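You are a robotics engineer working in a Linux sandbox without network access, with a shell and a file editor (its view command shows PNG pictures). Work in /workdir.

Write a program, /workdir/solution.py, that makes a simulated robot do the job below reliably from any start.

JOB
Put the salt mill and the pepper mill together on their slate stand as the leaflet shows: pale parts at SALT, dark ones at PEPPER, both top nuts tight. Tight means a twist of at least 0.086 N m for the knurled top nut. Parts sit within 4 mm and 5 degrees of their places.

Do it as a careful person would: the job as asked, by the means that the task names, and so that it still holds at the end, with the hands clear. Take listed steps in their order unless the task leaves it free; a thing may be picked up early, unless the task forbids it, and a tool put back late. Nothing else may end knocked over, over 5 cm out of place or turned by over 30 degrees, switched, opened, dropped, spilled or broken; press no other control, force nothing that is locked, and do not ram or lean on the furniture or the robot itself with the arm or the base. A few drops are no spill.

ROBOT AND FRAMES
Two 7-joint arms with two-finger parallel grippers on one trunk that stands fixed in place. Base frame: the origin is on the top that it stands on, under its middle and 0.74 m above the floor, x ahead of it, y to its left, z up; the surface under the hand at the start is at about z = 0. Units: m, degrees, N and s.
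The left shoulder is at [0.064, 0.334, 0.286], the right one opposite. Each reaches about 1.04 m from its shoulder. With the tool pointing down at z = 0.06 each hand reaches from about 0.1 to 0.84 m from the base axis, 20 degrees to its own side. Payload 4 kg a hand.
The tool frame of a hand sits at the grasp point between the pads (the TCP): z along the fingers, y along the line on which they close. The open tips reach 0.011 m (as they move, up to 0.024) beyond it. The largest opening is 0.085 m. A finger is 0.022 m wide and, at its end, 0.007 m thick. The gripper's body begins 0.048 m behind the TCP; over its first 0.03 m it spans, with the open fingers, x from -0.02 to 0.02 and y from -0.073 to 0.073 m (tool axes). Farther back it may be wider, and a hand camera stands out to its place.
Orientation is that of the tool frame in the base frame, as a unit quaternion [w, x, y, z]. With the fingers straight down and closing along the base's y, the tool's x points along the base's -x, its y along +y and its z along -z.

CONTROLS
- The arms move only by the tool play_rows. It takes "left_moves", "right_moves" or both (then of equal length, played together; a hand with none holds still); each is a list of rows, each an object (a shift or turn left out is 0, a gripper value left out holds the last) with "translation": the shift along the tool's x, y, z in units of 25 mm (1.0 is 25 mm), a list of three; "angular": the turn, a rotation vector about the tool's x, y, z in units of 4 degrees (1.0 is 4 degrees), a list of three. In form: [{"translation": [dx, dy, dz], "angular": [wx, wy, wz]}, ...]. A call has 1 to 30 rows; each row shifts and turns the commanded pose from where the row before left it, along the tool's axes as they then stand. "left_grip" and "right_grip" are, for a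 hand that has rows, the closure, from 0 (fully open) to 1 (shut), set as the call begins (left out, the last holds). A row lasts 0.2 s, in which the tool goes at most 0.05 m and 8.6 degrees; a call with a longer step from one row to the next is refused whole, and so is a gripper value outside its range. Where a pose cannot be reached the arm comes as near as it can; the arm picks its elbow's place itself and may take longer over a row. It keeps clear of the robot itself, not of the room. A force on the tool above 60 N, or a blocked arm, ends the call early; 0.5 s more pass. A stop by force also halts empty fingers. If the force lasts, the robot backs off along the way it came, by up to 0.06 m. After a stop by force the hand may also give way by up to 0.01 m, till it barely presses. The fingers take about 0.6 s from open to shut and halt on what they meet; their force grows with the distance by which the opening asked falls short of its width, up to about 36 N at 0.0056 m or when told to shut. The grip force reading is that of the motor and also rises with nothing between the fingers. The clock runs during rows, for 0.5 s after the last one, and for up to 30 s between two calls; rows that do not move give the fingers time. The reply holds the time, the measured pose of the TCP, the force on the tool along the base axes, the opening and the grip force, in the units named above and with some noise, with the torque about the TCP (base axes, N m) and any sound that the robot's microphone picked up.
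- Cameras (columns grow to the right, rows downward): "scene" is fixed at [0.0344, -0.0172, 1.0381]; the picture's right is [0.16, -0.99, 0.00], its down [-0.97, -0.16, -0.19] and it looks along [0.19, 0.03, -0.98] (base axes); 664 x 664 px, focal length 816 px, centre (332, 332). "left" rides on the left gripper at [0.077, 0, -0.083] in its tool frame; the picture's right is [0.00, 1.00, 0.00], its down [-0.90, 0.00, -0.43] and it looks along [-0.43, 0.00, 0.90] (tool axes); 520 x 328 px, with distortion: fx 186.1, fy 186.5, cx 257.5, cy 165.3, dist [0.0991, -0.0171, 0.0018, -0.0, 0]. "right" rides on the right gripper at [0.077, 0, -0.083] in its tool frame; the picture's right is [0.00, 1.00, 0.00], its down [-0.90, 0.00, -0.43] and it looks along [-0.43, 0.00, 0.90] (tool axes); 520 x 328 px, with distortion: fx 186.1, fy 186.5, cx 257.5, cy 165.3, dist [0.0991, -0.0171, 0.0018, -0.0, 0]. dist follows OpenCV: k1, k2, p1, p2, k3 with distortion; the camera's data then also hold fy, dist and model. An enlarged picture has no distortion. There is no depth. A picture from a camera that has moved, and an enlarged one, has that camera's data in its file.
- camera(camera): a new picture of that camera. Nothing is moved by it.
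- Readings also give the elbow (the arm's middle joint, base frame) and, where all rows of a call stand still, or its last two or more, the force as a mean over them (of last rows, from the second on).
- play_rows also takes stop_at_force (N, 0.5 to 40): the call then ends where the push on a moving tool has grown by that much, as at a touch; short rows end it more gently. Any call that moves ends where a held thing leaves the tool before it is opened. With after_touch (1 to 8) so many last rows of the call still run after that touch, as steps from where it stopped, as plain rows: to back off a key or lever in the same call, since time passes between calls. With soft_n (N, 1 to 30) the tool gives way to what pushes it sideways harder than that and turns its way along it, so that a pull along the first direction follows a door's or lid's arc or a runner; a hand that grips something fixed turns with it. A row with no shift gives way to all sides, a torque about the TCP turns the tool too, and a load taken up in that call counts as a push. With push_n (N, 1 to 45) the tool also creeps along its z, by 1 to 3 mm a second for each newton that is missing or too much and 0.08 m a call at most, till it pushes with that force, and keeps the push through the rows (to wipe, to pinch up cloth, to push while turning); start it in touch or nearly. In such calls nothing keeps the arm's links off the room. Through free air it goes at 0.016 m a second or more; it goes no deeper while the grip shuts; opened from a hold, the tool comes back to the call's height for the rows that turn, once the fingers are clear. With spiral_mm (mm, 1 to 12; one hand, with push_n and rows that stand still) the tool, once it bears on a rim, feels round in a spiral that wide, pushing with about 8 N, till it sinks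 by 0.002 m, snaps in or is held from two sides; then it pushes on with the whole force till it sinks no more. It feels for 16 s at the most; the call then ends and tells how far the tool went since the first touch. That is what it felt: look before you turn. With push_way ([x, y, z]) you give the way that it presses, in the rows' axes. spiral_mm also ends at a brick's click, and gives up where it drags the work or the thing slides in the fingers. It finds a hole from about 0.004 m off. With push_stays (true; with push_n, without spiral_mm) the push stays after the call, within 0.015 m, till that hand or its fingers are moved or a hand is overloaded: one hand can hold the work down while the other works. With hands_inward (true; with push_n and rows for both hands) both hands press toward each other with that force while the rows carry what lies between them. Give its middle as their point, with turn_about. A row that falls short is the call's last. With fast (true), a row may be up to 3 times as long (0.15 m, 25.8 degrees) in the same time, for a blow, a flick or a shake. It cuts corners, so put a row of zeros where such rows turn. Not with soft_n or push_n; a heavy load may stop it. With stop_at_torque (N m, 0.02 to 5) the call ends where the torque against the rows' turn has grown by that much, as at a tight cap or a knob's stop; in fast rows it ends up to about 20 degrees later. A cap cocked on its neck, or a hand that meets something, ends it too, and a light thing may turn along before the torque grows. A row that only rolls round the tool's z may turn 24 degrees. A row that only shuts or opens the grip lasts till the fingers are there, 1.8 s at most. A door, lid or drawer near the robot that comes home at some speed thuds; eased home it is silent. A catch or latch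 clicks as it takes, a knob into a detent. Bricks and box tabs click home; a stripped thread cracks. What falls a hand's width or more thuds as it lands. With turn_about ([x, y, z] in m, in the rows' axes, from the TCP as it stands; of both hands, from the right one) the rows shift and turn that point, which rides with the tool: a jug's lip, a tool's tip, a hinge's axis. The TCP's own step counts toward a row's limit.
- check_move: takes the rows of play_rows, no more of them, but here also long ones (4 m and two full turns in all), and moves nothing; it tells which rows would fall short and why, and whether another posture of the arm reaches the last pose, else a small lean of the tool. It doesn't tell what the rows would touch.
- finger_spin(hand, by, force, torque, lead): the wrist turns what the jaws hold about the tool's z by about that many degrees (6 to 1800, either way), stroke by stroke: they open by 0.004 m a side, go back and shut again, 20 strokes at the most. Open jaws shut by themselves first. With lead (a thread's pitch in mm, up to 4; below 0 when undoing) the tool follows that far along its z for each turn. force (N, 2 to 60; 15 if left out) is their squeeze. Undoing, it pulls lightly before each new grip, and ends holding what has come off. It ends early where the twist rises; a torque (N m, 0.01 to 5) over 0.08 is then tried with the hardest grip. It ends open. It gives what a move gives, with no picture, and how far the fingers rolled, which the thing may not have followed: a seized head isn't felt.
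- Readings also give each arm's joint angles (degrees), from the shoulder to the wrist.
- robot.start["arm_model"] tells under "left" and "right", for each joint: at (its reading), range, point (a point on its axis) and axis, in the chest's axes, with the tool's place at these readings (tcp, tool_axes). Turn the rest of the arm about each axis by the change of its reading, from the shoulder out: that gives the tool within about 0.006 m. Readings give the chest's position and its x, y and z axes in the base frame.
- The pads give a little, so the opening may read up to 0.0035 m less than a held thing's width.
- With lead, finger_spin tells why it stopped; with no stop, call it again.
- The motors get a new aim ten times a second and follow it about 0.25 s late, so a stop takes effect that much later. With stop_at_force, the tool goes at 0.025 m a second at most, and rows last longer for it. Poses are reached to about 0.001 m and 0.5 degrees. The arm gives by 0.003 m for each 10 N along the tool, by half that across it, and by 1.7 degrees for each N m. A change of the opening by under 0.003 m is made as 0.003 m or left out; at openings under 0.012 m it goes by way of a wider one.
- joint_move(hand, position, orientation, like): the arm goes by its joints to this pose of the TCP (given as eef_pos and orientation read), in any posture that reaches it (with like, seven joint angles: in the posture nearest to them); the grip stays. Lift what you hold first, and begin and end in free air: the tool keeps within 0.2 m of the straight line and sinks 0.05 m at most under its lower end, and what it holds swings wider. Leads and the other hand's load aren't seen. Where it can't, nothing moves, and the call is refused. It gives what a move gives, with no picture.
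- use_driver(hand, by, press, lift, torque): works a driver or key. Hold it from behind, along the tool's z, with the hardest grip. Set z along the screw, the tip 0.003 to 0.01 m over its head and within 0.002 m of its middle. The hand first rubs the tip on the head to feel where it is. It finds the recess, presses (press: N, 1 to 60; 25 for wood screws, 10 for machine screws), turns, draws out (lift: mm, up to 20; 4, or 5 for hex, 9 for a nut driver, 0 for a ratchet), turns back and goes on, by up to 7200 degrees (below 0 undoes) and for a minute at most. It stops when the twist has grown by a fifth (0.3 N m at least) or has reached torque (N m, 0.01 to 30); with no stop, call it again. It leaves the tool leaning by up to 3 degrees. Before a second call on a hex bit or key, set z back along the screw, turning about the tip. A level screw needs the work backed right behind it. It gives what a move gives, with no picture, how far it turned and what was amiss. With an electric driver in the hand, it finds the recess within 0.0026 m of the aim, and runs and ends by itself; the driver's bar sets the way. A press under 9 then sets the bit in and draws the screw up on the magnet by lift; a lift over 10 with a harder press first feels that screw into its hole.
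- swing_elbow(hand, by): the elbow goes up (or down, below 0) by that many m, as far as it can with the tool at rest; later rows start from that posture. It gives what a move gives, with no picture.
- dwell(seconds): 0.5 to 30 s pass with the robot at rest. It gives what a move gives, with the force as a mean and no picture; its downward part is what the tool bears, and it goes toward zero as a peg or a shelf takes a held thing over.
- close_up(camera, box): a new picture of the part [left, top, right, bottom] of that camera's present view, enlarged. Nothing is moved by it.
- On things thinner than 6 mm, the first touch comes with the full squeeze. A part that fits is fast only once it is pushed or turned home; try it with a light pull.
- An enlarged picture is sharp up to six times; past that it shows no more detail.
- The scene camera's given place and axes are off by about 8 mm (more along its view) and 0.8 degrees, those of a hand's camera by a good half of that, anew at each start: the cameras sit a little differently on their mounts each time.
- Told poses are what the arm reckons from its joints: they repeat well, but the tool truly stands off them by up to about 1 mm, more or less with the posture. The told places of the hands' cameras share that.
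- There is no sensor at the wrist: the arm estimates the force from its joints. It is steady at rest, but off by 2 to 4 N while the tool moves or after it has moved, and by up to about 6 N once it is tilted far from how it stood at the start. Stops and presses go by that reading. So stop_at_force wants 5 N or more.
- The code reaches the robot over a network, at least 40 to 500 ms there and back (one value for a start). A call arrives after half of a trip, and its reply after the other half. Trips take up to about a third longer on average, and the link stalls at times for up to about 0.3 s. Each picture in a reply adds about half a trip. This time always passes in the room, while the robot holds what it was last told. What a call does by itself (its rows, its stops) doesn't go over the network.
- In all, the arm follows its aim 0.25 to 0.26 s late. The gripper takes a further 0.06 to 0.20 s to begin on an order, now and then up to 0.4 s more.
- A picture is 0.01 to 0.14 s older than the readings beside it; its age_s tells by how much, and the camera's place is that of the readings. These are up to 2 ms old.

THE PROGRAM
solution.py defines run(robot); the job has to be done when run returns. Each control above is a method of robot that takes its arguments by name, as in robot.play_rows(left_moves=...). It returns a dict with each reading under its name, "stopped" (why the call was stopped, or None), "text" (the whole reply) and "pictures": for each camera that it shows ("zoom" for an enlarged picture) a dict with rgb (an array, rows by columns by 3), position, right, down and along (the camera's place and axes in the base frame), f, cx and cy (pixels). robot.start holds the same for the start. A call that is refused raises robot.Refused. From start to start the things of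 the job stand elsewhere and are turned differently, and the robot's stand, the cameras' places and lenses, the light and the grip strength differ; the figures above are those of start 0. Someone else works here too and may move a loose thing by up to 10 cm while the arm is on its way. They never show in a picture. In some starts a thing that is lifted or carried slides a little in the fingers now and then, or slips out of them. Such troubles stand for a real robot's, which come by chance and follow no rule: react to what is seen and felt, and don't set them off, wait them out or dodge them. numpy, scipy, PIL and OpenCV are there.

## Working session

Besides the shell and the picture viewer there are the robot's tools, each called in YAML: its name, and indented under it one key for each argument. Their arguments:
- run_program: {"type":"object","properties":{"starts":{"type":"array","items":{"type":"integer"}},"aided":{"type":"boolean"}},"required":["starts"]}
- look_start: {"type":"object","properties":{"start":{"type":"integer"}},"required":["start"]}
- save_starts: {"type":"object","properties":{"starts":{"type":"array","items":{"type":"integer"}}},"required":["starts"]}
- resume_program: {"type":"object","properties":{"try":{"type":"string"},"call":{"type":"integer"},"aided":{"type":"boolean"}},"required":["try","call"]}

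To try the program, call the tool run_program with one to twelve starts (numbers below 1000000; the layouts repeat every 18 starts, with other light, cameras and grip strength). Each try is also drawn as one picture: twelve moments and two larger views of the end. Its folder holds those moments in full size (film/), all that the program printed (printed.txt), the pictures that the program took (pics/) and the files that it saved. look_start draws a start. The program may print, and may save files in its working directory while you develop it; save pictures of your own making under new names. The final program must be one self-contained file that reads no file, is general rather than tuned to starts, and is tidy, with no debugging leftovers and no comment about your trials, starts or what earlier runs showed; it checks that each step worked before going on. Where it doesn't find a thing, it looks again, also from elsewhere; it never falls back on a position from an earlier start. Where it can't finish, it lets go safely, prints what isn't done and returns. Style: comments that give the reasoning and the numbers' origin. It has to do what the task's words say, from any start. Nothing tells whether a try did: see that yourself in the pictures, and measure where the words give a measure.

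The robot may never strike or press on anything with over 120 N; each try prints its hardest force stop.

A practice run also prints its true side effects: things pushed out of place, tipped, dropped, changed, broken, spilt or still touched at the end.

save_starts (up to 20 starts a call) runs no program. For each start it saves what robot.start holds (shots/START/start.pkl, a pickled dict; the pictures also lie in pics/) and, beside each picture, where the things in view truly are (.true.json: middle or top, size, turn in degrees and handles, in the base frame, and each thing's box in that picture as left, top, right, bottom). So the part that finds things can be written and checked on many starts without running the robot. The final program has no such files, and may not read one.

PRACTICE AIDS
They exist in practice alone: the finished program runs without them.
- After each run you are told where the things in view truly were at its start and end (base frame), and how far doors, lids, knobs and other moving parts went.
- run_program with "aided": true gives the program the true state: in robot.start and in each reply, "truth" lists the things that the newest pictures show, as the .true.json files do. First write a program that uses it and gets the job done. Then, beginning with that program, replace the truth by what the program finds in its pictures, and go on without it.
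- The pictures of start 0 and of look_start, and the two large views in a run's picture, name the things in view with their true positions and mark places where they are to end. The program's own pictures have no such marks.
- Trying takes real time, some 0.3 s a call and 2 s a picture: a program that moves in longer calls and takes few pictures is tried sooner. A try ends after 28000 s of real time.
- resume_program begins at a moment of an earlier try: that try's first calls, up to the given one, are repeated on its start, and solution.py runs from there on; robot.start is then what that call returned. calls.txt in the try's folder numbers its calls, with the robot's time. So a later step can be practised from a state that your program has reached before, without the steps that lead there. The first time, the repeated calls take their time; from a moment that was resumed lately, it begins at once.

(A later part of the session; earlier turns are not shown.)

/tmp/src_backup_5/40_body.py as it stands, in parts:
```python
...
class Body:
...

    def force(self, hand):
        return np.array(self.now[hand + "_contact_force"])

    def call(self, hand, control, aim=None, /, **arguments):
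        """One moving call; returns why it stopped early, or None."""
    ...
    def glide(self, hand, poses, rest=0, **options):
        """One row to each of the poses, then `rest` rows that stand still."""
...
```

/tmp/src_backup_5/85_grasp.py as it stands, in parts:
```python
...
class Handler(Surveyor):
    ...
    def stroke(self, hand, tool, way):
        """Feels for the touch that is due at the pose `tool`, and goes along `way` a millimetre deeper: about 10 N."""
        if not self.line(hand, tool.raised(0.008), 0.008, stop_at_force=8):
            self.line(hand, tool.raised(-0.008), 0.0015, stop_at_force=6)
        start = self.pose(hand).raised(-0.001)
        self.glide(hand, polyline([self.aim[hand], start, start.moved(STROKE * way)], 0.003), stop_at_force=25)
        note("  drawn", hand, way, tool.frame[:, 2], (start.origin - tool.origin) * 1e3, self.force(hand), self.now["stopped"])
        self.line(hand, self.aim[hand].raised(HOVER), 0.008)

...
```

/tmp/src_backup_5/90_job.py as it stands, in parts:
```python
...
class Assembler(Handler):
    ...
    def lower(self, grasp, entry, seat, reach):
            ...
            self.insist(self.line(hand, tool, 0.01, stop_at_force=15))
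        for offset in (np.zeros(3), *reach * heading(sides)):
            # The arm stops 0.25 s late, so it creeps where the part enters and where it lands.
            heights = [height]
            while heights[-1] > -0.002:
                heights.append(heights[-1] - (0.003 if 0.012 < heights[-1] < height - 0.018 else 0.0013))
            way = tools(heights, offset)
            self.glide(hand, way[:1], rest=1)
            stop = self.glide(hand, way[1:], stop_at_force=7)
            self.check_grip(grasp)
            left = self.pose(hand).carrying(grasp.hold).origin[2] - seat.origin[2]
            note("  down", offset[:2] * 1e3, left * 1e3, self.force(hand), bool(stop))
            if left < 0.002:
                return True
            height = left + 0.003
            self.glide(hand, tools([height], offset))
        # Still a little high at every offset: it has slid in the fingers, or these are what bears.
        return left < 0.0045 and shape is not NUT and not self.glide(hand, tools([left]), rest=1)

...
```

```bash
cd /workdir/dev; cp -r src /tmp/src_backup_6; python3 - <<'E'
import re
p='src/40_body.py'; s=open(p).read()
a='''    def force(self, hand):
        return np.array(self.now[hand + "_contact_force"])

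'''
assert a in s; open(p,'w').write(s.replace(a,''))
p='src/85_grasp.py'; s=open(p).read()
s=s.replace('self.force(hand)','self.now[hand + "_contact_force"]'); open(p,'w').write(s)
p='src/90_job.py'; s=open(p).read()
s=s.replace('            stop = self.glide(hand, way[1:], stop_at_force=7)','            self.glide(hand, way[1:], stop_at_force=7)')
s=s.replace('self.force(hand), bool(stop))','self.now[hand + "_contact_force"])'); open(p,'w').write(s)
E
python3 build.py; diff /tmp/final_v2.py ../solution.py; awk 'length>120' ../solution.py | wc -l; python3 -m pyflakes ../solution.py 2>&1 | head; sed -n 1,620p ../solution.py | cut -c1-125 | head -c 29000
```

```text
437,439d436
<     def force(self, hand):
<         return np.array(self.now[hand + "_contact_force"])
< 
2021c2018
<             stop = self.glide(hand, way[1:], stop_at_force=7)
---
>             self.glide(hand, way[1:], stop_at_force=7)
0
python3.13: No module named pyflakes
"""Puts the salt mill and the pepper mill together on their slate stand, in the leaflet's order.

The hand cameras are calibrated on the stand, and each thing is found by fitting its known contour to the edges in
their pictures. A part is looked at before it is taken, again in the fingers above its seat, and from three sides once
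it is seated. After any trouble, what is held is put down, the table is looked over anew, and the step is tried again.
"""
import contextlib
import copy
import functools
import itertools

import cv2
import numpy as np
from scipy.optimize import least_squares
from scipy.spatial.distance import cdist
from scipy.spatial.transform import Rotation

# Lengths are in metres. Angles are in degrees, except inside rotation vectors.
UP = np.array([0.0, 0.0, 1.0])
HANDS = ("left", "right")
OTHER = {"left": "right", "right": "left"}


class Trouble(Exception):
    """A step did not work; the caller looks again and retries, or gives up."""


class NoWay(Trouble):
    """A move could not be made, since there is no free way for it."""


def unit(v):
    v = np.asarray(v, float)
    return v / np.maximum(np.linalg.norm(v, axis=-1, keepdims=True), 1e-12)


def length(v):
    return np.linalg.norm(v, axis=-1)


def turn(vector):
    return Rotation.from_rotvec(vector).as_matrix()


def turn_between(start, end):
    """Rotation vector, in the base frame, that takes one frame to the other."""
    return Rotation.from_matrix(end @ np.swapaxes(start, -1, -2)).as_rotvec()


def angle_between(a, b):
    return np.degrees(np.arccos(np.clip(np.sum(unit(a) * unit(b), -1), -1, 1)))


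def wrap(angle, period=360.0):
    return (angle + period / 2) % period - period / 2


def heading(yaw):
    yaw = np.radians(yaw)
    return np.stack([np.cos(yaw), np.sin(yaw), np.zeros_like(yaw)], -1)


def azimuth(v):
    return np.degrees(np.arctan2(v[..., 1], v[..., 0]))


def combinations(*values):
    """Arrays that together list every combination of the values."""
    return [array.ravel() for array in np.meshgrid(*values)]


def frame_about(axis):
    """A frame whose z is the given axis and whose y is level."""
    axis = unit(axis)
    y = heading(azimuth(axis) + 90)
    return np.column_stack([np.cross(y, axis), y, axis])


def tool_frame(yaw, lean=0.0):
    """Fingers down and closing level; the camera's side faces `yaw` and the wrist leans that way by `lean`."""
    yaw, lean = np.broadcast_arrays(np.asarray(yaw, float), np.radians(lean))
    side, cos, sin = heading(yaw), np.cos(lean)[..., None], np.sin(lean)[..., None]
    x, z = cos * side - sin * UP, -cos * UP - sin * side
    return np.stack([x, np.cross(z, x), z], -1)


def about_axis(axis, angle):
    """Rotation matrices about one unit axis for an array of angles in radians."""
    k = np.cross(np.eye(3), axis)
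    angle = np.asarray(angle)[..., None, None]
    return np.eye(3) + np.sin(angle) * k + (1 - np.cos(angle)) * (k @ k)


class Pose:
    """Where a thing is: the origin of its own frame (the middle of its underside) and that frame."""

    def __init__(self, origin, frame=np.eye(3)):
        self.origin, self.frame = np.array(origin, float), frame
        self.axis = frame[:, 2]

    def place(self, points):
        return self.origin + points @ self.frame.T

    def local(self, points):
        return (points - self.origin) @ self.frame

    def at(self, height):
        return self.origin + height * self.axis

    def moved(self, shift=np.zeros(3), twist=np.zeros(3), pivot=0.0):
        """Shifted, and turned about the point of its axis at the height `pivot`."""
        frame = turn(twist) @ self.frame
        return Pose(self.at(pivot) + shift - pivot * frame[:, 2], frame)

    def carrying(self, other):
        return Pose(self.place(other.origin), self.frame @ other.frame)

    def seeing(self, other):
        return Pose(self.local(other.origin), self.frame.T @ other.frame)

    def inverse(self):
        return self.seeing(Pose(np.zeros(3)))

    def raised(self, height):
        return Pose(self.origin + height * UP, self.frame)

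    def spun(self, angle):
        """Turned about its own axis."""
        return Pose(self.origin, self.frame @ turn(np.radians(angle) * UP))


def steps(start, goal, step):
    """Poses along the straight way to the goal, at most `step` and 6 degrees apart."""
    shift, twist = goal.origin - start.origin, turn_between(start.frame, goal.frame)
    count = int(max(1, np.ceil(length(shift) / step), np.ceil(np.degrees(length(twist)) / 6)))
    return [start.moved(shift * i / count, twist * i / count) for i in range(1, count + 1)]


def polyline(corners, step):
    return [pose for start, goal in zip(corners, corners[1:]) for pose in steps(start, goal, step)]


def stacked(poses):
    return np.array([pose.origin for pose in poses]), np.array([pose.frame for pose in poses])


# ---------------------------------------------------------------- the arms

MARGIN = 12                 # joint_move may pick another posture than the one asked for if that is nearer to a limit
SPARE = np.array([1, 1, 1, 0.25, 1, 1, 1])      # the elbow has few degrees to spare, so a quarter of any margin will do


class Arm:
    """Kinematics of one arm, from the model that the robot gives at the start. Works on batches."""

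    def __init__(self, start, hand):
        model, chest = start["arm_model"][hand], np.array(start["chest axes"]).T
        self.low, self.high = np.array(model["range"]).T
        self.zero = np.array(model["at"])
        self.points = np.array(model["point"]) @ chest.T + start["chest position"]
        self.axes = unit(np.array(model["axis"]) @ chest.T)
        self.tcp = chest @ model["tcp"] + start["chest position"]
        self.frame = Rotation.from_matrix(chest @ np.array(model["tool_axes"]).T).as_matrix()
        # At zero readings the arm stands straight up, with its axes along z and y by turns.
        self.tcp, self.frame, self.points, self.axes = (a[0] for a in self.forward(np.zeros(7)))
        self.zero = np.zeros(7)
        self.signs = np.sign(self.axes[np.arange(7), [2, 1, 2, 1, 2, 1, 2]])
        self.shoulder = np.append(self.points[0, :2], self.points[1, 2])
        self.upper, self.fore, self.last = np.diff(np.append(self.points[1::2, 2], self.tcp[2]))

    def forward(self, q):
        """TCP, tool frame, and a point and the direction of each joint's axis."""
        q = np.radians(np.atleast_2d(q) - self.zero)
        frame, shift = np.tile(np.eye(3), (len(q), 1, 1)), np.zeros((len(q), 3))
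        points, axes = [], []
        for i in range(7):
            points.append(frame @ self.points[i] + shift)
            axes.append(frame @ self.axes[i])
            frame = frame @ about_axis(self.axes[i], q[:, i])
            shift = points[-1] - frame @ self.points[i]
        return frame @ self.tcp + shift, frame @ self.frame, np.stack(points, 1), np.stack(axes, 1)

    def track(self, q, tcp, frame, steps=3):
        """The nearest joint angles that bring the tool to the pose, and by how much they miss it."""
        q = np.array(np.atleast_2d(q), float)
        for step in range(steps + 1):
            at, held, points, axes = self.forward(q)
            error = np.concatenate([tcp - at, 0.3 * turn_between(held, frame)], 1)
            if step == steps:
                return q, length(error)
            jacobian = np.concatenate([np.cross(axes, at[:, None] - points), 0.3 * axes], 2)
            normal = np.swapaxes(jacobian, 1, 2) @ jacobian + 1e-5 * np.eye(6)
            change = np.degrees(jacobian @ np.linalg.solve(normal, error[..., None]))[..., 0]
            q += change / np.maximum(1, np.abs(change).max(1, keepdims=True) / 20)

    def inverse(self, tcp, frame, swivels):
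        """The postures for each pose and elbow swivel (0: elbow up), with the index of their pose.

        The wrist is always bent the same way, since straightening it to bend it the other way takes much room.
        """
        index, swivel, flip = (
            a.ravel() for a in np.meshgrid(np.arange(len(tcp)), np.radians(swivels), [1, -1], indexing="ij"))
        tcp, frame = tcp[index], frame[index]
        reach = tcp - self.last * frame[:, :, 2] - self.shoulder
        span, along = length(reach), unit(reach)
        cos = np.clip((self.upper ** 2 + span ** 2 - self.fore ** 2) / (2 * self.upper * span), -1, 1)[:, None]
        top = unit(UP - along * along[:, 2:])
        out = top * np.cos(swivel)[:, None] + np.cross(along, top) * np.sin(swivel)[:, None]
        upper = cos * along + np.sqrt(1 - cos ** 2) * out
        fore = unit(reach - self.upper * upper)
        hinge = np.cross(out, along)
        shoulder, elbow = (np.stack([np.cross(hinge, z), hinge, z], -1) for z in (upper, fore))
        wrist = np.swapaxes(elbow, 1, 2) @ frame @ self.frame.T

        def zyz(m, flip):
            return [np.arctan2(flip * m[:, 1, 2], flip * m[:, 0, 2]), flip * np.arccos(np.clip(m[:, 2, 2], -1, 1)),
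                    np.arctan2(flip * m[:, 2, 1], -flip * m[:, 2, 0])]

        bend = np.radians(angle_between(upper, fore))
        q = np.degrees(np.stack(zyz(shoulder, flip) + [bend] + zyz(wrist, self.signs[5]), 1)) * self.signs
        keep = self.slack(q) > 0
        if not keep.any():
            return q[keep], index[keep]
        q, miss = self.track(q[keep], tcp[keep], frame[keep])
        good = (miss < 0.001) & (self.slack(q) > 0)
        return q[good], index[keep][good]

    def usual(self, q):
        """Whether the elbow is up and the hand not behind the trunk, as joint_move wants it.

        Nor may the shoulder's two swivel joints add up to half a turn: the only way back would lead round behind.
        """
        tcp, _, points, _ = self.forward(q)
        elbow, along = points[:, 3] - self.shoulder, unit(points[:, 5] - self.shoulder)
        return ((np.sum(elbow * (UP - along * along[:, 2:]), 1) > 0) & (tcp[:, 0] > -0.15)
                & (np.abs(q[:, [0, 2]] @ self.signs[[0, 2]]) < 165))

    def slack(self, q):
        """Degrees left to the nearest joint limit."""
        return (np.minimum(q - self.low, self.high - q) / SPARE).min(-1)


# ---------------------------------------------------------------- free space

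FULL_OPENING = 0.085


def fingertip(opening):
    """How far the tips reach past the TCP: they swing on 57 mm links, from 11 mm open to 24 mm shut."""
    return np.sqrt(0.0572 ** 2 - (opening / 2 - 0.0055) ** 2) - 0.033


def hand_balls(opening):
    """The hand as rows of (x, y, z, radius) in the tool frame, as the other hand's camera measures it."""
    tip, pad = fingertip(opening), opening / 2
    share = opening / FULL_OPENING
    knuckle, crank = np.array([pad + 0.021, tip - 0.053]), np.array([0.052 + 0.008 * share, -0.067 - 0.024 * share])
    half = [(x, pad + y, tip - z, 0) for x in (-0.011, 0, 0.011) for y in (0, 0.007) for z in (0, 0.012, 0.025)]
    half += [(x, pad + 0.007, tip - z, 0.007) for x in (-0.004, 0.004) for z in (0.013, 0.024, 0.035)]
    half += [(x, *(knuckle + s * (crank - knuckle)), 0.011) for x in (-0.009, 0.009) for s in (0, 0.33, 0.67, 1)]
    half += [(0, 0.011, -0.068, 0.021), (0, 0.026, -0.085, 0.022)]                  # palm
    half += [(-0.044, 0.009, z, 0.016) for z in (-0.099, -0.117)]                   # block opposite the camera
    half += [(0.082, 0.005, -0.103, 0.021), (0.062, 0.024, -0.158, 0.029)]          # camera, wrist module
    middle = [(0, 0, z, 0.04) for z in (-0.125, -0.16, -0.195, -0.23, -0.265)]      # body and wrist
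    middle += [(0.05, 0, -0.12, 0.012), (0.062, 0, -0.158, 0.029)]
    return np.array(half + [(x, -y, z, r) for x, y, z, r in half] + middle, float)


def link_balls(points):
    """Centres and radii of balls that cover upper arm and forearm, with 8 mm for the arm model's error."""
    shoulder, elbow, wrist = points[:, 1:2], points[:, 3:4], points[:, 5:6]
    share = np.linspace(0, 1, 7)[1:, None]
    centres = np.concatenate([shoulder + share * (elbow - shoulder), elbow + share * (wrist - elbow)], 1)
    return centres, np.array([62, 56, 56, 56, 62, 72, 62, 54, 50, 50, 54, 62]) / 1000


class Solid:
    """An obstacle: a box (three half sizes) or a cylinder (radius, half height), grown by `skin`."""

    def __init__(self, centre, half=(0, 0), frame=np.eye(3), skin=0.0):
        self.centre, self.half, self.frame, self.skin = np.array(centre, float), np.array(half), frame, skin

    @classmethod
    def rod(cls, start, end, radius):
        start, end = np.asarray(start, float), np.asarray(end, float)
        return cls((start + end) / 2, (0, length(end - start) / 2), frame_about(end - start), radius)

    def distance(self, points):
        x, y, z = np.abs(self.frame.T @ (points - self.centre).reshape(-1, 3).T)
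        over = np.array([x, y, z] if len(self.half) == 3 else [np.sqrt(x * x + y * y), z]) - self.half[:, None]
        outside = np.sqrt(np.square(np.maximum(over, 0)).sum(0))
        return (outside + np.minimum(over.max(0), 0) - self.skin).reshape(points.shape[:-1])

    def corners(self):
        square = len(self.half) == 3
        around = heading(np.arange(45, 405, 90.0)) * 2 ** 0.5 if square else heading(np.arange(0, 360, 30.0))
        return self.centre + (np.vstack([around - UP, around + UP]) * self.half[[0, -2, -1]]) @ self.frame.T


# The trunk as the cameras show it: a drum, a bracket across it, and a mast that leans back.
TRUNK = [Solid((0, 0, 0.028), (0.05, 0.028)), Solid((0, 0, 0.07), (0.036, 0.03)),
         Solid((-0.018, 0, 0.1), (0.091, 0.027, 0.012)), Solid.rod((0, 0, 0.11), (-0.23, 0, 1.1), 0.025)]


def column(arm):
    return [Solid.rod(arm.shoulder * [1, 1, 0], arm.shoulder, 0.05), Solid(arm.shoulder, skin=0.065)]


def gap(solids, centres, radii):
    """For each set of balls, the smallest distance to any of the solids."""
    smallest = np.full(len(centres), np.inf)
    low, high = centres.min((0, 1), initial=9), centres.max((0, 1), initial=-9)
    for solid in solids:
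        apart = length(np.clip(solid.centre, low, high) - solid.centre) - length(solid.half) - solid.skin
        if apart < 0.12:
            smallest = np.minimum(smallest, (solid.distance(centres) - radii).min(1))
    return smallest


class Space:
    """Tells how much room one arm has among the solids, with its fingers at one opening and a load in them."""

    def __init__(self, arm, solids, opening, load=()):
        self.arm, self.solids = arm, solids
        self.balls = np.vstack([hand_balls(opening), np.reshape(load, (-1, 4))])
        self.column = column(arm)

    def placed(self, tcp, frame):
        return tcp[:, None] + self.balls[:, :3] @ np.swapaxes(frame, 1, 2)

    def hand_room(self, tcp, frame, close=False):
        """Room round the hand alone. For `close` work the table does not count as long as it is not touched."""
        centres, radii = self.placed(tcp, frame), self.balls[:, 3]
        height = (centres[..., 2] - radii).min(1, initial=1)
        return np.minimum(gap(self.solids + self.column, centres, radii), height + close * (height > 0.0005))

    def way_room(self, tcps, frames, drop, below):
        """Room for the hand at the poses and, in the space `below`, on the way `drop` down; 0 if too little."""
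        room = self.hand_room(tcps, frames)
        room[room < 0.008] = 0
        for depth in np.arange(drop, 0, -0.012):
            left = room > 0.004
            room[left] = np.minimum(room[left], below.hand_room(tcps[left] - depth * UP, frames[left], close=True))
        return room * (room > 0.004)

    def link_room(self, q):
        """Room round the links, and between the hand and its own upper arm."""
        tcp, frame, points, _ = self.arm.forward(q)
        centres, radii = link_balls(points)
        room = np.minimum(gap(self.solids, centres, radii), (centres[..., 2] - radii).min(1))
        big = self.balls[:, 3] > 0.015
        hand = self.placed(tcp, frame)[:, big, None]
        own = (length(hand - centres[:, None, :4]) - radii[:4] - self.balls[big, 3, None]).min((1, 2))
        return np.minimum(np.minimum(room, own), gap(self.column, centres[:, -2:], radii[-2:]))

    def room(self, q):
        tcp, frame, _, _ = self.arm.forward(q)
        return np.minimum(self.hand_room(tcp, frame), self.link_room(q))

    def follow(self, q, tcps, frames):
        """Postures along a straight move. The robot's rows take the least joint motion, as `track` does."""
        postures, fine = [], np.ones(len(q), bool)
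        for tcp, frame in zip(tcps, frames):
            before = q
            q, miss = self.arm.track(q, tcp, frame, 2)
            fine &= (miss < 0.001) & (self.arm.slack(q) > 6) & (np.abs(q - before).max(1) < 25)
            fine &= self.link_room(q) > 0.004
            postures.append(q)
        return np.array(postures), fine

    def route(self, start, goal, ceiling, attempts):
        """Joint waypoints from start to goal (two random trees, then shortcuts), or None."""
        ends = self.room(np.array([start, goal]))

        def free(a, b):
            q = a + np.linspace(0, 1, int(np.abs(b - a).max() / 1.5) + 2)[:, None] * (b - a)
            away = np.abs(q[:, None] - [start, goal]).max(2)
            if self.arm.forward(q)[0][:, 2].max() > ceiling or not (self.arm.usual(q) | (away.min(1) < 30)).all():
                return False
            # 2 cm of room on the way, tapering to what the two ends have.
            return (self.room(q) >= np.minimum(0.02, (ends - 0.002 + 0.0006 * away).min(1))).all()

        if free(start, goal):
            return [goal]
        random = np.random.default_rng(0)
        trees = [([start], [None]), ([goal], [None])]
        for attempt in range(attempts):
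            aim = start + random.random() * (goal - start) + random.normal(0, 8 + attempt / 12, 7)
            aim = np.clip(aim, self.arm.low + MARGIN * SPARE, self.arm.high - MARGIN * SPARE)
            joined = 0
            for nodes, parents in trees[::1 if attempt % 2 else -1]:
                near = int(np.argmin(length(np.array(nodes) - aim)))
                if not joined:
                    aim = nodes[near] + (aim - nodes[near]) * min(1, 45 / length(aim - nodes[near]))
                if not free(nodes[near], aim):
                    break
                nodes.append(aim)
                parents.append(near)
                joined += 1
            if joined == 2:
                halves = []
                for nodes, parents in trees:
                    chain, at = [], len(nodes) - 1
                    while at is not None:
                        chain.append(nodes[at])
                        at = parents[at]
                    halves.append(chain)
                path, short = halves[0][::-1] + halves[1][1:], []
                while len(path) > 1:
                    path = path[next(i for i in range(len(path) - 1, 0, -1) if i == 1 or free(path[0], path[i])):]
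                    short.append(path[0])
                return short
        return None


# ---------------------------------------------------------------- the robot's controls

class Body:
    """The robot's calls in terms of poses in the base frame."""

    def __init__(self, robot):
        self.robot, self.now = robot, robot.start
        self.arms = {hand: Arm(robot.start, hand) for hand in HANDS}
        # Rows go on from the commanded pose, which the robot does not tell, so it is kept here.
        self.aim = {hand: self.pose(hand) for hand in HANDS}

    def pose(self, hand):
        w, x, y, z = self.now[hand + "_orientation"]
        return Pose(self.now[hand + "_eef_pos"], Rotation.from_quat([x, y, z, w]).as_matrix())

    def joints(self, hand):
        return np.array(self.now[hand + "_joint angles"])

    def opening(self, hand):
        return self.now[hand + "_opening"]

    def call(self, hand, control, aim=None, /, **arguments):
        """One moving call; returns why it stopped early, or None."""
        try:
            self.now = getattr(self.robot, control)(**arguments)
        except self.robot.Refused as why:
            raise Trouble(f"{control} was refused: {why}")
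        stop, reached = self.now["stopped"], self.pose(hand)
        # Rows that fall short are not reported, yet later ones go on from where the arm is. Under the forces used
        # here it gives way by 5 mm at the most.
        if aim and not stop and (length(reached.origin - aim.origin) > 0.007
                                 or length(turn_between(reached.frame, aim.frame)) > np.radians(4)):
            stop = "the arm fell short"
        self.aim[hand] = aim if aim and not stop else reached
        return stop

    @staticmethod
    def insist(stop):
        """For moves through free air, which nothing should have stopped."""
        if stop:
            raise Trouble(stop)

    def play(self, hand, rows, aim=None, closure=None, **options):
        if closure is not None:
            options[hand + "_grip"] = float(np.clip(closure, 0, 1))
        return self.call(hand, "play_rows", aim, **{hand + "_moves": rows}, **options)

    def glide(self, hand, poses, rest=0, **options):
        """One row to each of the poses, then `rest` rows that stand still."""
        poses, rows = [self.aim[hand]] + list(poses), []
        for before, after in zip(poses, poses[1:]):
            step = before.seeing(after)
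            rows.append({"translation": (step.origin / 0.025).tolist(),
                         "angular": (Rotation.from_matrix(step.frame).as_rotvec(degrees=True) / 4).tolist()})
        rows += [{}] * rest
        for first in range(0, len(rows), 30):
            stop = self.play(hand, rows[first:first + 30], poses[min(first + 30, len(poses) - 1)], **options)
            if stop:
                return stop
        return None

    def line(self, hand, goal, step=0.02, **options):
        return self.glide(hand, steps(self.aim[hand], goal, step), **options)

    def hop(self, hand, q, goal):
        x, y, z, w = Rotation.from_matrix(goal.frame).as_quat().tolist()
        return self.call(hand, "joint_move", goal, hand=hand, position=goal.origin.tolist(), orientation=[w, x, y, z],
                         like=q.tolist())

    def grip(self, hand, opening):
        return self.play(hand, [{}], self.aim[hand], closure=1 - opening / FULL_OPENING)

    def solids(self, hand):
        """Where that arm and its hand are now."""
        tool, opening = self.pose(hand), self.opening(hand)
        centres, radii = link_balls(self.arms[hand].forward(self.joints(hand))[2])
        pads = [Solid(tool.place([0, side * (opening / 2 + 0.0035), fingertip(opening) - 0.019]),
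                      (0.011, 0.0035, 0.019), tool.frame) for side in (1, -1)]
        links = [Solid(centre, skin=radius) for centre, radius in zip(centres[0], radii)]
        gripper = [Solid(tool.place(ball[:3]), skin=ball[3]) for ball in hand_balls(opening) if ball[3] > 0.01]
        return column(self.arms[hand]) + pads + links + gripper


# ---------------------------------------------------------------- what the things look like

class Turned:
    """A round part, given by its section: (radius, height) in mm, up the outside and back down the inside."""

    def __init__(self, name, section, bulk, grips, seat, tilt=180):
        self.name = name
        self.section = np.array(section) / 1000
        self.bulk = np.array(bulk) / 1000           # (radius, bottom, top) of cylinders that cover the part
        self.grips = np.array(grips) / 1000         # bands to hold it by: (from, to, lowest height for the pads)
        self.seat = seat / 1000                     # height of its underside over the table in the finished mill
        self.tilt = tilt                            # the largest tilt at which it needs to be looked for
        self.radius, self.height = self.section.max(0)
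        self.extent = max(self.radius, self.height / 2)
        sides = unit(np.roll(self.section, -1, 0) - self.section)
        self.normals = sides[:, ::-1] * [1, -1]
        self.sharp = np.sum(sides * np.roll(sides, 1, 0), 1) < 0.6
        self.filled = np.zeros((700, 700), np.uint8)                                 # 0.25 mm cells
        cv2.fillPoly(self.filled, [np.round(self.section * 4000).astype(np.int32) + [0, 8]], 1)
        self.filled = cv2.erode(self.filled, np.ones((3, 3), np.uint8))

    def width(self, grip):
        outside = self.section[1:np.argmax(self.section[:, 1]) + 1]
        return 2 * np.interp(np.linspace(grip[0], grip[1], 9), outside[:, 1], outside[:, 0]).max()

    def lowest(self, pose):
        """Height of the part's lowest point. The spindle's foot, which is not in its section, counts as 17 mm wide."""
        return pose.origin[2] + (np.vstack([self.section, (0.0085, 0)]) @ [-length(pose.axis[:2]), pose.axis[2]]).min()

    def resting(self, tilt, yaw=0.0):
        """The pose in which it lies on the table with its middle over the origin and its top toward `yaw`."""
        frame = turn(np.radians(yaw) * UP) @ turn([0, np.radians(tilt), 0])
        pose = Pose(-self.height / 2 * frame[:, 2], frame)
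        return pose.raised(-self.lowest(pose))

    def solids(self, pose):
        return [Solid(pose.at((low + high) / 2), (radius, (high - low) / 2), pose.frame)
                for radius, low, high in self.bulk]

    def balls(self, pose):
        """The part as rows of (x, y, z, radius)."""
        rows = []
        for radius, low, high in self.bulk:
            inset = min(radius, high - low) / 2
            heights = np.linspace(low + inset, high - inset, int((high - low) / max(radius, 0.008)) + 1)
            rows += [(*pose.at(height), radius) for height in heights]
        return np.array(rows)

    def unhidden(self, points, eye):
        reaches = np.geomspace(0.0008, self.height + 2 * self.radius, 36)[:, None, None]
        on_ray = points + reaches * unit(eye - points)
        column = np.minimum(length(on_ray[..., :2]) * 4000 + 0.5, 699).astype(int)
        return ~self.filled[np.clip(on_ray[..., 2] * 4000 + 8.5, 0, 699).astype(int), column].any(0)

    def contour(self, eye, spacing):
        """Points and directions of the edges seen from `eye`, all in the part's own frame."""
        away, facing = max(length(eye[:2]), 1e-6), np.arctan2(eye[1], eye[0])
        points, tangents = [], []
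        for i, (radius, height) in enumerate(self.section):
            count = max(10, int(2 * np.pi * radius / spacing))
            angle = (np.arange(count) + 0.5) * 2 * np.pi / count
            front = [n[0] * (away * np.cos(angle) - radius) + n[1] * (eye[2] - height) > 0
                     for n in self.normals[[i - 1, i]]]
            angle = facing + angle[((front[0] != front[1]) | (front[0] & self.sharp[i])) & (radius > 0)]
            points.append(np.stack([radius * np.cos(angle), radius * np.sin(angle), height + 0 * angle], 1))
            tangents.append(np.stack([-np.sin(angle), np.cos(angle), 0 * angle], 1))
            # The two lines along which the next face turns away from the eye.
            outward, upward = self.normals[i]
            cos = (radius - upward * (eye[2] - height) / outward) / away if abs(outward) > 1e-6 else 1
            if abs(cos) < 1:
                ends = self.section[[i, (i + 1) % len(self.section)]]
                for angle in facing + np.array([1, -1]) * np.arccos(cos):
                    a, b = np.column_stack([ends[:, 0] * np.cos(angle), ends[:, 0] * np.sin(angle), ends[:, 1]])
                    count = int(round(length(np.cross(b - a, unit(eye - a))) / spacing))
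                    points.append(a + (np.arange(count)[:, None] + 0.5) / max(count, 1) * (b - a))
                    tangents.append(np.tile(unit(b - a), (count, 1)))
        points, tangents = np.vstack(points), np.vstack(tangents)
        seen = self.unhidden(points, eye)
        return points[seen], tangents[seen]

    def surface(self, eye):
        """Points on faces that look toward the eye, for reading the part's colour."""
        share, angle = np.array([0.3, 0.7])[:, None, None], heading(np.arange(0, 360, 15.0))
        sides = np.roll(self.section, -1, 0) - self.section
        wide = length(sides) > 0.003
        spots = (self.section + share * sides)[:, wide].reshape(-1, 1, 2)
        normals = np.tile(self.normals[wide], (2, 1))[:, None]
        points, normals = ((a[..., :1] * angle + a[..., 1:] * UP).reshape(-1, 3) for a in (spots, normals))
        return points[(np.sum(normals * unit(eye - points), 1) > 0.55) & self.unhidden(points, eye)]


class Drawn:
    """A slab (half length, half width, height), known by closed lines on it that show from above; all in mm."""

    def __init__(self, name, size, loops, bosses=()):
        self.name, self.size = name, np.array(size) / 1000
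        self.bosses = np.array(bosses) / 1000       # (x, y, radius, height) of what is round and stands out of it
        self.radius, self.height = self.size[1:]
        self.lines = np.concatenate([np.stack([loop, np.roll(loop, -1, 0)], 1) for lo
```

```bash
cd /workdir; cp solution.py /tmp/final_v3.py; python3 - <<'E'
import ast,re,collections
s=open('solution.py').read(); t=ast.parse(s)
names=collections.Counter(re.findall(r'[A-Za-z_]\w*',s))
for n in ast.walk(t):
    if isinstance(n,(ast.FunctionDef,ast.ClassDef)) and names[n.name]<2: print('unused def',n.name)
    if isinstance(n,ast.FunctionDef):
        st={x.id for x in ast.walk(n) if isinstance(x,ast.Name) and isinstance(x.ctx,ast.Store)}
        ld={x.id for x in ast.walk(n) if isinstance(x,ast.Name) and isinstance(x.ctx,ast.Load)}
        u=st-ld-{'_'}
        if u: print(n.name,u)
        a={x.arg for x in n.args.args+n.args.posonlyargs}-ld-{'self','cls'}
        if a: print('args',n.name,a)
for n in t.body:
    if isinstance(n,ast.Assign):
        for x in ast.walk(n):
            if isinstance(x,ast.Name) and isinstance(x.ctx,ast.Store) and names[x.id]<2: print('const',x.id)
E
grep -n -i -E "start [0-9]|trial|earlier run|\btry [0-9]|open\(|pickle|truth" solution.py
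```

```text
args contour {'eye'}
```

run_program:
  starts: [129,130,131,132,133,134]

```text
start 129: the program ran to its end; ended at 1295 s after 501 calls; force stops 0; side effects: none; picture: runs/040_start129/film.png
truly, at the start (base frame, m): mill spindle middle [0.451, -0.121, 0.069], turned 25.0 degrees; salt grinding ring middle [0.116, 0.0, 0.007], turned -150.0 degrees; salt mill barrel middle [0.403, 0.269, 0.046], turned -106.0 degrees; drive plate middle [0.267, 0.189, 0.006], turned -168.0 degrees; salt mill head middle [0.305, -0.242, 0.02], turned 89.0 degrees; mill spindle middle [0.103, -0.174, 0.069], turned 76.0 degrees; pepper grinding ring middle [0.172, 0.201, 0.007], turned -26.0 degrees; pepper mill barrel middle [0.337, -0.163, 0.046], turned -81.0 degrees; drive plate middle [0.247, -0.166, 0.006], turned 60.0 degrees; pepper mill head middle [0.196, 0.322, 0.02], turned -163.0 degrees; knurled top nut middle [0.415, 0.17, 0.009], turned 105.0 degrees; knurled top nut middle [0.362, -0.091, 0.009], turned 74.0 degrees; spindle block middle [0.373, 0.01, 0.009], turned -90.0 degrees; leaflet middle [0.597, 0.069, 0.133], turned -87.0 degrees; slate mill stand middle [0.248, 0.01, 0.018], turned -90.0 degrees
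truly, at the end (base frame, m): salt mill barrel middle [0.257, 0.065, 0.072], turned -108.0 degrees; drive plate middle [0.256, 0.065, 0.12], turned -170.0 degrees; salt mill head middle [0.257, 0.065, 0.138], turned -169.0 degrees; pepper mill barrel middle [0.255, -0.044, 0.072], turned -55.0 degrees; pepper mill head middle [0.257, -0.045, 0.138], turned 59.0 degrees; knurled top nut middle [0.256, 0.065, 0.166], turned 69.0 degrees; knurled top nut middle [0.256, -0.045, 0.166], turned 36.0 degrees; star face plate middle [0.348, -0.447, 0.01], turned -54.0 degrees
Both mills are put together, with their top nuts tight.

start 130: the program ran to its end; ended at 1535 s after 589 calls; force stops 0; side effects: none; picture: runs/040_start130/film.png
truly, at the start (base frame, m): mill spindle middle [0.174, 0.321, 0.069], turned 168.0 degrees; salt grinding ring middle [0.164, -0.206, 0.007], turned -122.0 degrees; salt mill barrel middle [0.353, 0.322, 0.046], turned -135.0 degrees; drive plate middle [0.28, 0.175, 0.006], turned -112.0 degrees; salt mill head middle [0.455, 0.0, 0.02], turned 25.0 degrees; mill spindle middle [0.348, -0.108, 0.069], turned -27.0 degrees; pepper grinding ring middle [0.132, 0.114, 0.007], turned 154.0 degrees; pepper mill barrel middle [0.085, -0.189, 0.046], turned 20.0 degrees; drive plate middle [0.095, 0.012, 0.006], turned 92.0 degrees; pepper mill head middle [0.429, 0.172, 0.02], turned -23.0 degrees; knurled top nut middle [0.221, 0.148, 0.009], turned 73.0 degrees; knurled top nut middle [0.142, -0.012, 0.009], turned -14.0 degrees; spindle block middle [0.373, 0.01, 0.009], turned -90.0 degrees; slate mill stand middle [0.248, 0.01, 0.018], turned -90.0 degrees; leaflet middle [0.618, 0.023, 0.133], turned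 -87.0 degrees
truly, at the end (base frame, m): salt mill barrel middle [0.256, 0.065, 0.072], turned -141.0 degrees; drive plate middle [0.256, 0.065, 0.12], turned -116.0 degrees; salt mill head middle [0.257, 0.065, 0.138], turned 19.0 degrees; pepper mill barrel middle [0.256, -0.045, 0.072], turned 15.0 degrees; pepper mill head middle [0.257, -0.045, 0.138], turned -27.0 degrees; knurled top nut middle [0.256, 0.065, 0.166], turned 34.0 degrees; knurled top nut middle [0.256, -0.045, 0.166], turned -51.0 degrees; star face plate middle [0.348, -0.447, 0.01], turned -54.0 degrees
pepper mill, grinding ring: the grinding ring is no longer where it was; looking again
Both mills are put together, with their top nuts tight.

start 131: the program ran to its end; ended at 1511 s after 520 calls; force stops 0; side effects: none; picture: runs/040_start131/film.png
truly, at the start (base frame, m): mill spindle middle [0.237, 0.104, 0.069], turned -66.0 degrees; salt grinding ring middle [0.293, -0.156, 0.007], turned -72.0 degrees; salt mill barrel middle [0.386, -0.172, 0.046], turned -136.0 degrees; drive plate middle [0.107, -0.009, 0.006], turned -119.0 degrees; salt mill head middle [0.185, -0.197, 0.02], turned -10.0 degrees; mill spindle middle [0.398, 0.11, 0.069], turned -92.0 degrees; pepper grinding ring middle [0.129, 0.201, 0.007], turned -103.0 degrees; pepper mill barrel middle [0.061, -0.195, 0.046], turned 117.0 degrees; drive plate middle [0.076, -0.091, 0.006], turned 32.0 degrees; pepper mill head middle [0.217, 0.205, 0.02], turned 37.0 degrees; knurled top nut middle [0.406, 0.015, 0.009], turned -134.0 degrees; knurled top nut middle [0.275, -0.239, 0.009], turned 13.0 degrees; leaflet middle [0.569, -0.065, 0.133], turned -89.0 degrees; spindle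 block middle [0.323, -0.04, 0.009], turned -90.0 degrees; slate mill stand middle [0.198, -0.04, 0.018], turned -90.0 degrees
truly, at the end (base frame, m): mill spindle middle [0.206, -0.095, 0.098], turned -95.0 degrees; salt mill barrel middle [0.207, 0.016, 0.072], turned -142.0 degrees; salt mill head middle [0.207, 0.015, 0.138], turned -16.0 degrees; mill spindle middle [0.206, 0.015, 0.098], turned -95.0 degrees; pepper grinding ring middle [0.206, -0.094, 0.046], turned -99.0 degrees; pepper mill barrel middle [0.206, -0.094, 0.072], turned 108.0 degrees; pepper mill head middle [0.206, -0.094, 0.138], turned -68.0 degrees; knurled top nut middle [0.206, 0.015, 0.166], turned -172.0 degrees; knurled top nut middle [0.206, -0.095, 0.166], turned -9.0 degrees; star face plate middle [0.298, -0.498, 0.01], turned -54.0 degrees
Both mills are put together, with their top nuts tight.

start 132: the program ran to its end; ended at 2049 s after 702 calls; force stops 0; side effects: none; picture: runs/040_start132/film.png
truly, at the start (base frame, m): mill spindle middle [0.42, 0.14, 0.069], turned 24.0 degrees; salt grinding ring middle [0.042, -0.163, 0.007], turned -36.0 degrees; salt mill barrel middle [0.228, 0.299, 0.046], turned -116.0 degrees; drive plate middle [0.466, 0.008, 0.006], turned -3.0 degrees; salt mill head middle [0.12, -0.102, 0.02], turned 9.0 degrees; mill spindle middle [0.071, 0.087, 0.069], turned 116.0 degrees; pepper grinding ring middle [0.108, 0.019, 0.007], turned -67.0 degrees; pepper mill barrel middle [0.411, -0.199, 0.046], turned -74.0 degrees; drive plate middle [0.224, -0.198, 0.006], turned 68.0 degrees; pepper mill head middle [0.398, 0.269, 0.02], turned -40.0 degrees; knurled top nut middle [0.328, 0.299, 0.009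], turned 33.0 degrees; knurled top nut middle [0.32, -0.123, 0.009], turned -7.0 degrees; spindle block middle [0.373, 0.01, 0.009], turned -90.0 degrees; leaflet middle [0.618, 0.008, 0.133], turned -87.0 degrees; slate mill stand middle [0.248, 0.01, 0.018], turned -90.0 degrees
truly, at the end (base frame, m): mill spindle middle [0.256, 0.065, 0.098], turned -3.0 degrees; salt mill barrel middle [0.256, 0.066, 0.072], turned 166.0 degrees; drive plate middle [0.256, 0.066, 0.12], turned -13.0 degrees; salt mill head middle [0.256, 0.066, 0.138], turned 6.0 degrees; pepper mill barrel middle [0.257, -0.045, 0.072], turned -79.0 degrees; pepper mill head middle [0.257, -0.046, 0.138], turned -89.0 degrees; knurled top nut middle [0.256, 0.065, 0.166], turned -29.0 degrees; knurled top nut middle [0.256, -0.045, 0.166], turned -41.0 degrees; star face plate middle [0.348, -0.448, 0.01], turned -54.0 degrees
salt mill, grinding ring: stopped in row 5 (right hand): the held thing left the tool; the commanded pose is now the measured one; looking again
pepper mill, grinding ring: the grinding ring is not in the fingers; looking again
Both mills are put together, with their top nuts tight.

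start 133: the program ran to its end; ended at 1294 s after 497 calls; force stops 0; side effects: none; picture: runs/040_start133/film.png
truly, at the start (base frame, m): mill spindle middle [0.203, -0.218, 0.069], turned 10.0 degrees; salt grinding ring middle [0.344, -0.156, 0.007], turned 31.0 degrees; salt mill barrel middle [0.258, 0.114, 0.046], turned -151.0 degrees; drive plate middle [0.434, 0.283, 0.006], turned -108.0 degrees; salt mill head middle [0.309, -0.25, 0.02], turned 81.0 degrees; mill spindle middle [0.114, -0.227, 0.069], turned 66.0 degrees; pepper grinding ring middle [0.353, 0.139, 0.007], turned -109.0 degrees; pepper mill barrel middle [0.436, -0.178, 0.046], turned 74.0 degrees; knurled top nut middle [0.36, 0.085, 0.009], turned 25.0 degrees; knurled top nut middle [0.41, -0.24, 0.009], turned 177.0 degrees; leaflet middle [0.615, 0.005, 0.133], turned -87.0 degrees; spindle block middle [0.373, -0.04, 0.009], turned -90.0 degrees; slate mill stand middle [0.248, -0.04, 0.018], turned -90.0 degrees
truly, at the end (base frame, m): salt mill barrel middle [0.255, 0.015, 0.072], turned -155.0 degrees; drive plate middle [0.256, 0.015, 0.12], turned -128.0 degrees; salt mill head middle [0.257, 0.015, 0.138], turned 77.0 degrees; pepper grinding ring middle [0.256, -0.095, 0.046], turned 143.0 degrees; pepper mill barrel middle [0.256, -0.095, 0.072], turned 70.0 degrees; pepper mill head middle [0.257, -0.095, 0.138], turned -115.0 degrees; knurled top nut middle [0.256, 0.015, 0.166], turned -4.0 degrees; knurled top nut middle [0.256, -0.095, 0.166], turned 146.0 degrees; star face plate middle [0.348, -0.498, 0.01], turned -54.0 degrees
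Both mills are put together, with their top nuts tight.

start 134: the program ran to its end; ended at 1370 s after 511 calls; force stops 0; side effects: none; picture: runs/040_start134/film.png
truly, at the start (base frame, m): mill spindle middle [0.443, -0.223, 0.069], turned -119.0 degrees; salt grinding ring middle [0.253, -0.138, 0.007], turned 88.0 degrees; salt mill barrel middle [0.46, -0.084, 0.046], turned 117.0 degrees; drive plate middle [0.25, 0.248, 0.006], turned -7.0 degrees; salt mill head middle [0.305, -0.228, 0.02], turned -92.0 degrees; mill spindle middle [0.119, 0.161, 0.069], turned -1.0 degrees; pepper grinding ring middle [0.087, -0.049, 0.007], turned -145.0 degrees; pepper mill barrel middle [0.108, 0.038, 0.046], turned -77.0 degrees; drive plate middle [0.322, -0.154, 0.006], turned -77.0 degrees; pepper mill head middle [0.457, 0.276, 0.02], turned -52.0 degrees; knurled top nut middle [0.334, 0.142, 0.009], turned -169.0 degrees; knurled top nut middle [0.142, -0.099, 0.009], turned 147.0 degrees; leaflet middle [0.612, 0.001, 0.133], turned -90.0 degrees; spindle block middle [0.373, 0.01, 0.009], turned -90.0 degrees; slate mill stand middle [0.248, 0.01, 0.018], turned -90.0 degrees
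truly, at the end (base frame, m): salt mill barrel middle [0.255, 0.065, 0.072], turned 111.0 degrees; salt mill head middle [0.256, 0.065, 0.138], turned -96.0 degrees; pepper mill barrel middle [0.256, -0.045, 0.072], turned -79.0 degrees; pepper mill head middle [0.256, -0.045, 0.138], turned -104.0 degrees; knurled top nut middle [0.256, 0.065, 0.166], turned 152.0 degrees; knurled top nut middle [0.256, -0.045, 0.166], turned 122.0 degrees; star face plate middle [0.348, -0.448, 0.01], turned -54.0 degrees
Both mills are put together, with their top nuts tight.
```

View /workdir/runs/040_start132/film.png

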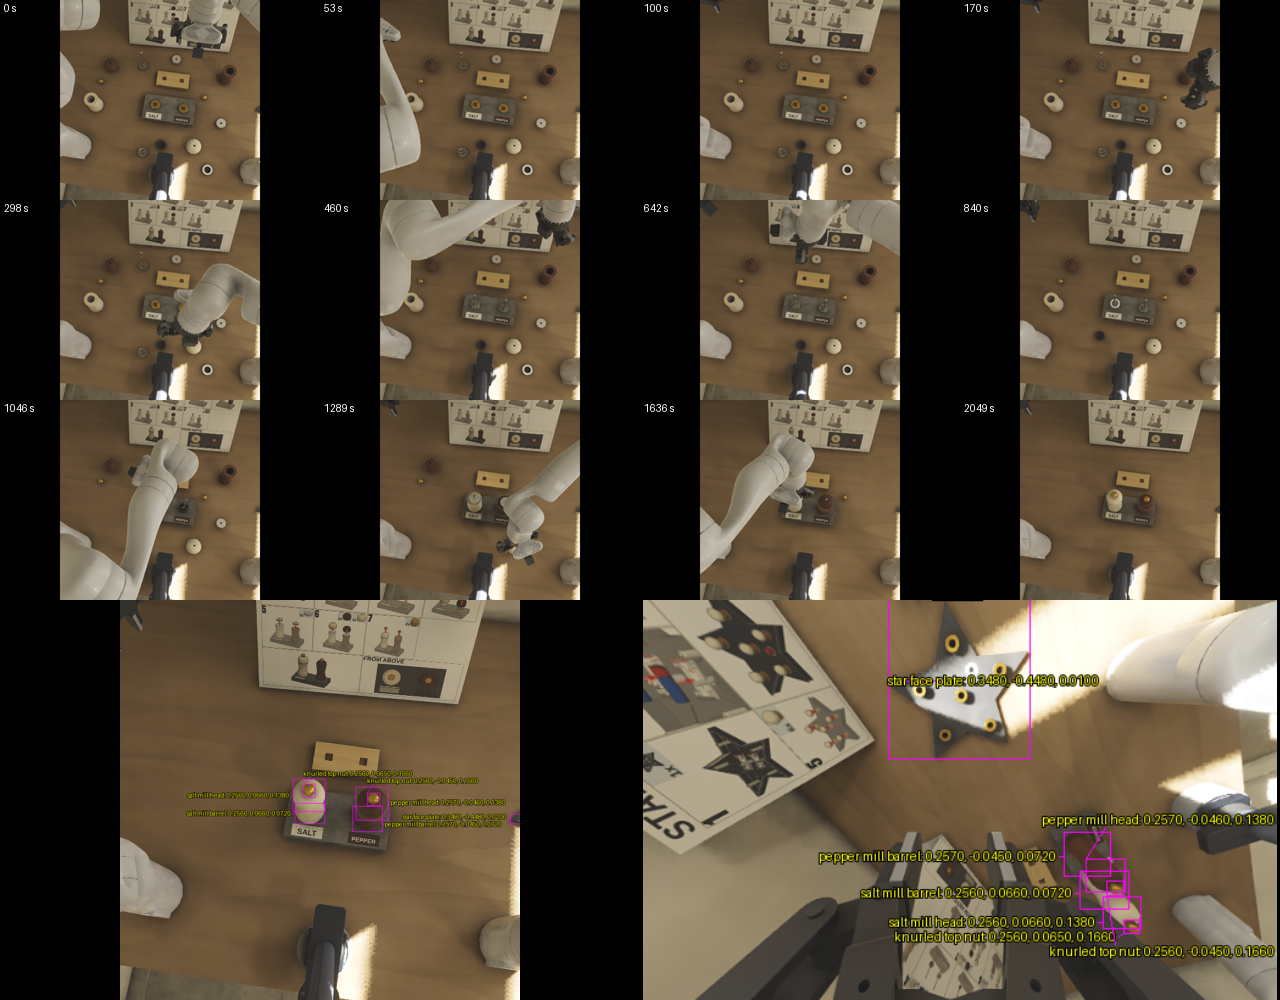

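```bash
cd /workdir/runs; ls 040_start132 040_start132/film; for r in 040_*; do echo $r; grep -c finger_spin $r/calls.txt; grep finger_spin $r/calls.txt | cut -c1-260; done
```

```text
040_start132:
calls.txt
film
film.png
pics
printed.txt
solution.py

040_start132/film:
00_0s.png
01_53s.png
02_100s.png
03_170s.png
04_298s.png
05_460s.png
06_642s.png
07_840s.png
08_1046s.png
09_1289s.png
10_1636s.png
11_2049s.png
040_start129
8
449 908.9 s finger_spin
451 980.2 s finger_spin
453 1029.7 s finger_spin
455 1041.4 s finger_spin
484 1143.7 s finger_spin
486 1213.3 s finger_spin
488 1263.7 s finger_spin
490 1275.8 s finger_spin
040_start130
8
534 1142.4 s finger_spin
536 1214.0 s finger_spin
538 1262.8 s finger_spin
540 1274.7 s finger_spin
570 1384.0 s finger_spin
572 1445.6 s finger_spin
574 1495.6 s finger_spin
576 1508.0 s finger_spin
040_start131
9
464 1044.2 s finger_spin
466 1104.4 s finger_spin
468 1155.7 s finger_spin
470 1169.4 s finger_spin
500 1291.0 s finger_spin
502 1356.7 s finger_spin
504 1419.4 s finger_spin
506 1472.5 s finger_spin
508 1486.1 s finger_spin
040_start132
10
644 1511.1 s finger_spin
646 1573.4 s finger_spin
648 1636.1 s finger_spin
650 1698.8 s finger_spin
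652 1751.3 s finger_spin
654 1763.8 s finger_spin
684 1889.8 s finger_spin
686 1960.9 s finger_spin
688 2003.0 s finger_spin
690 2024.4 s finger_spin
040_start133
8
446 914.4 s finger_spin
448 974.8 s finger_spin
450 1025.4 s finger_spin
452 1038.4 s finger_spin
480 1142.2 s finger_spin
482 1213.8 s finger_spin
484 1264.3 s finger_spin
486 1277.4 s finger_spin
040_start134
9
455 924.3 s finger_spin
457 985.7 s finger_spin
459 1047.8 s finger_spin
461 1110.4 s finger_spin
463 1122.2 s finger_spin
494 1229.4 s finger_spin
496 1289.5 s finger_spin
498 1340.4 s finger_spin
500 1352.5 s finger_spin
```

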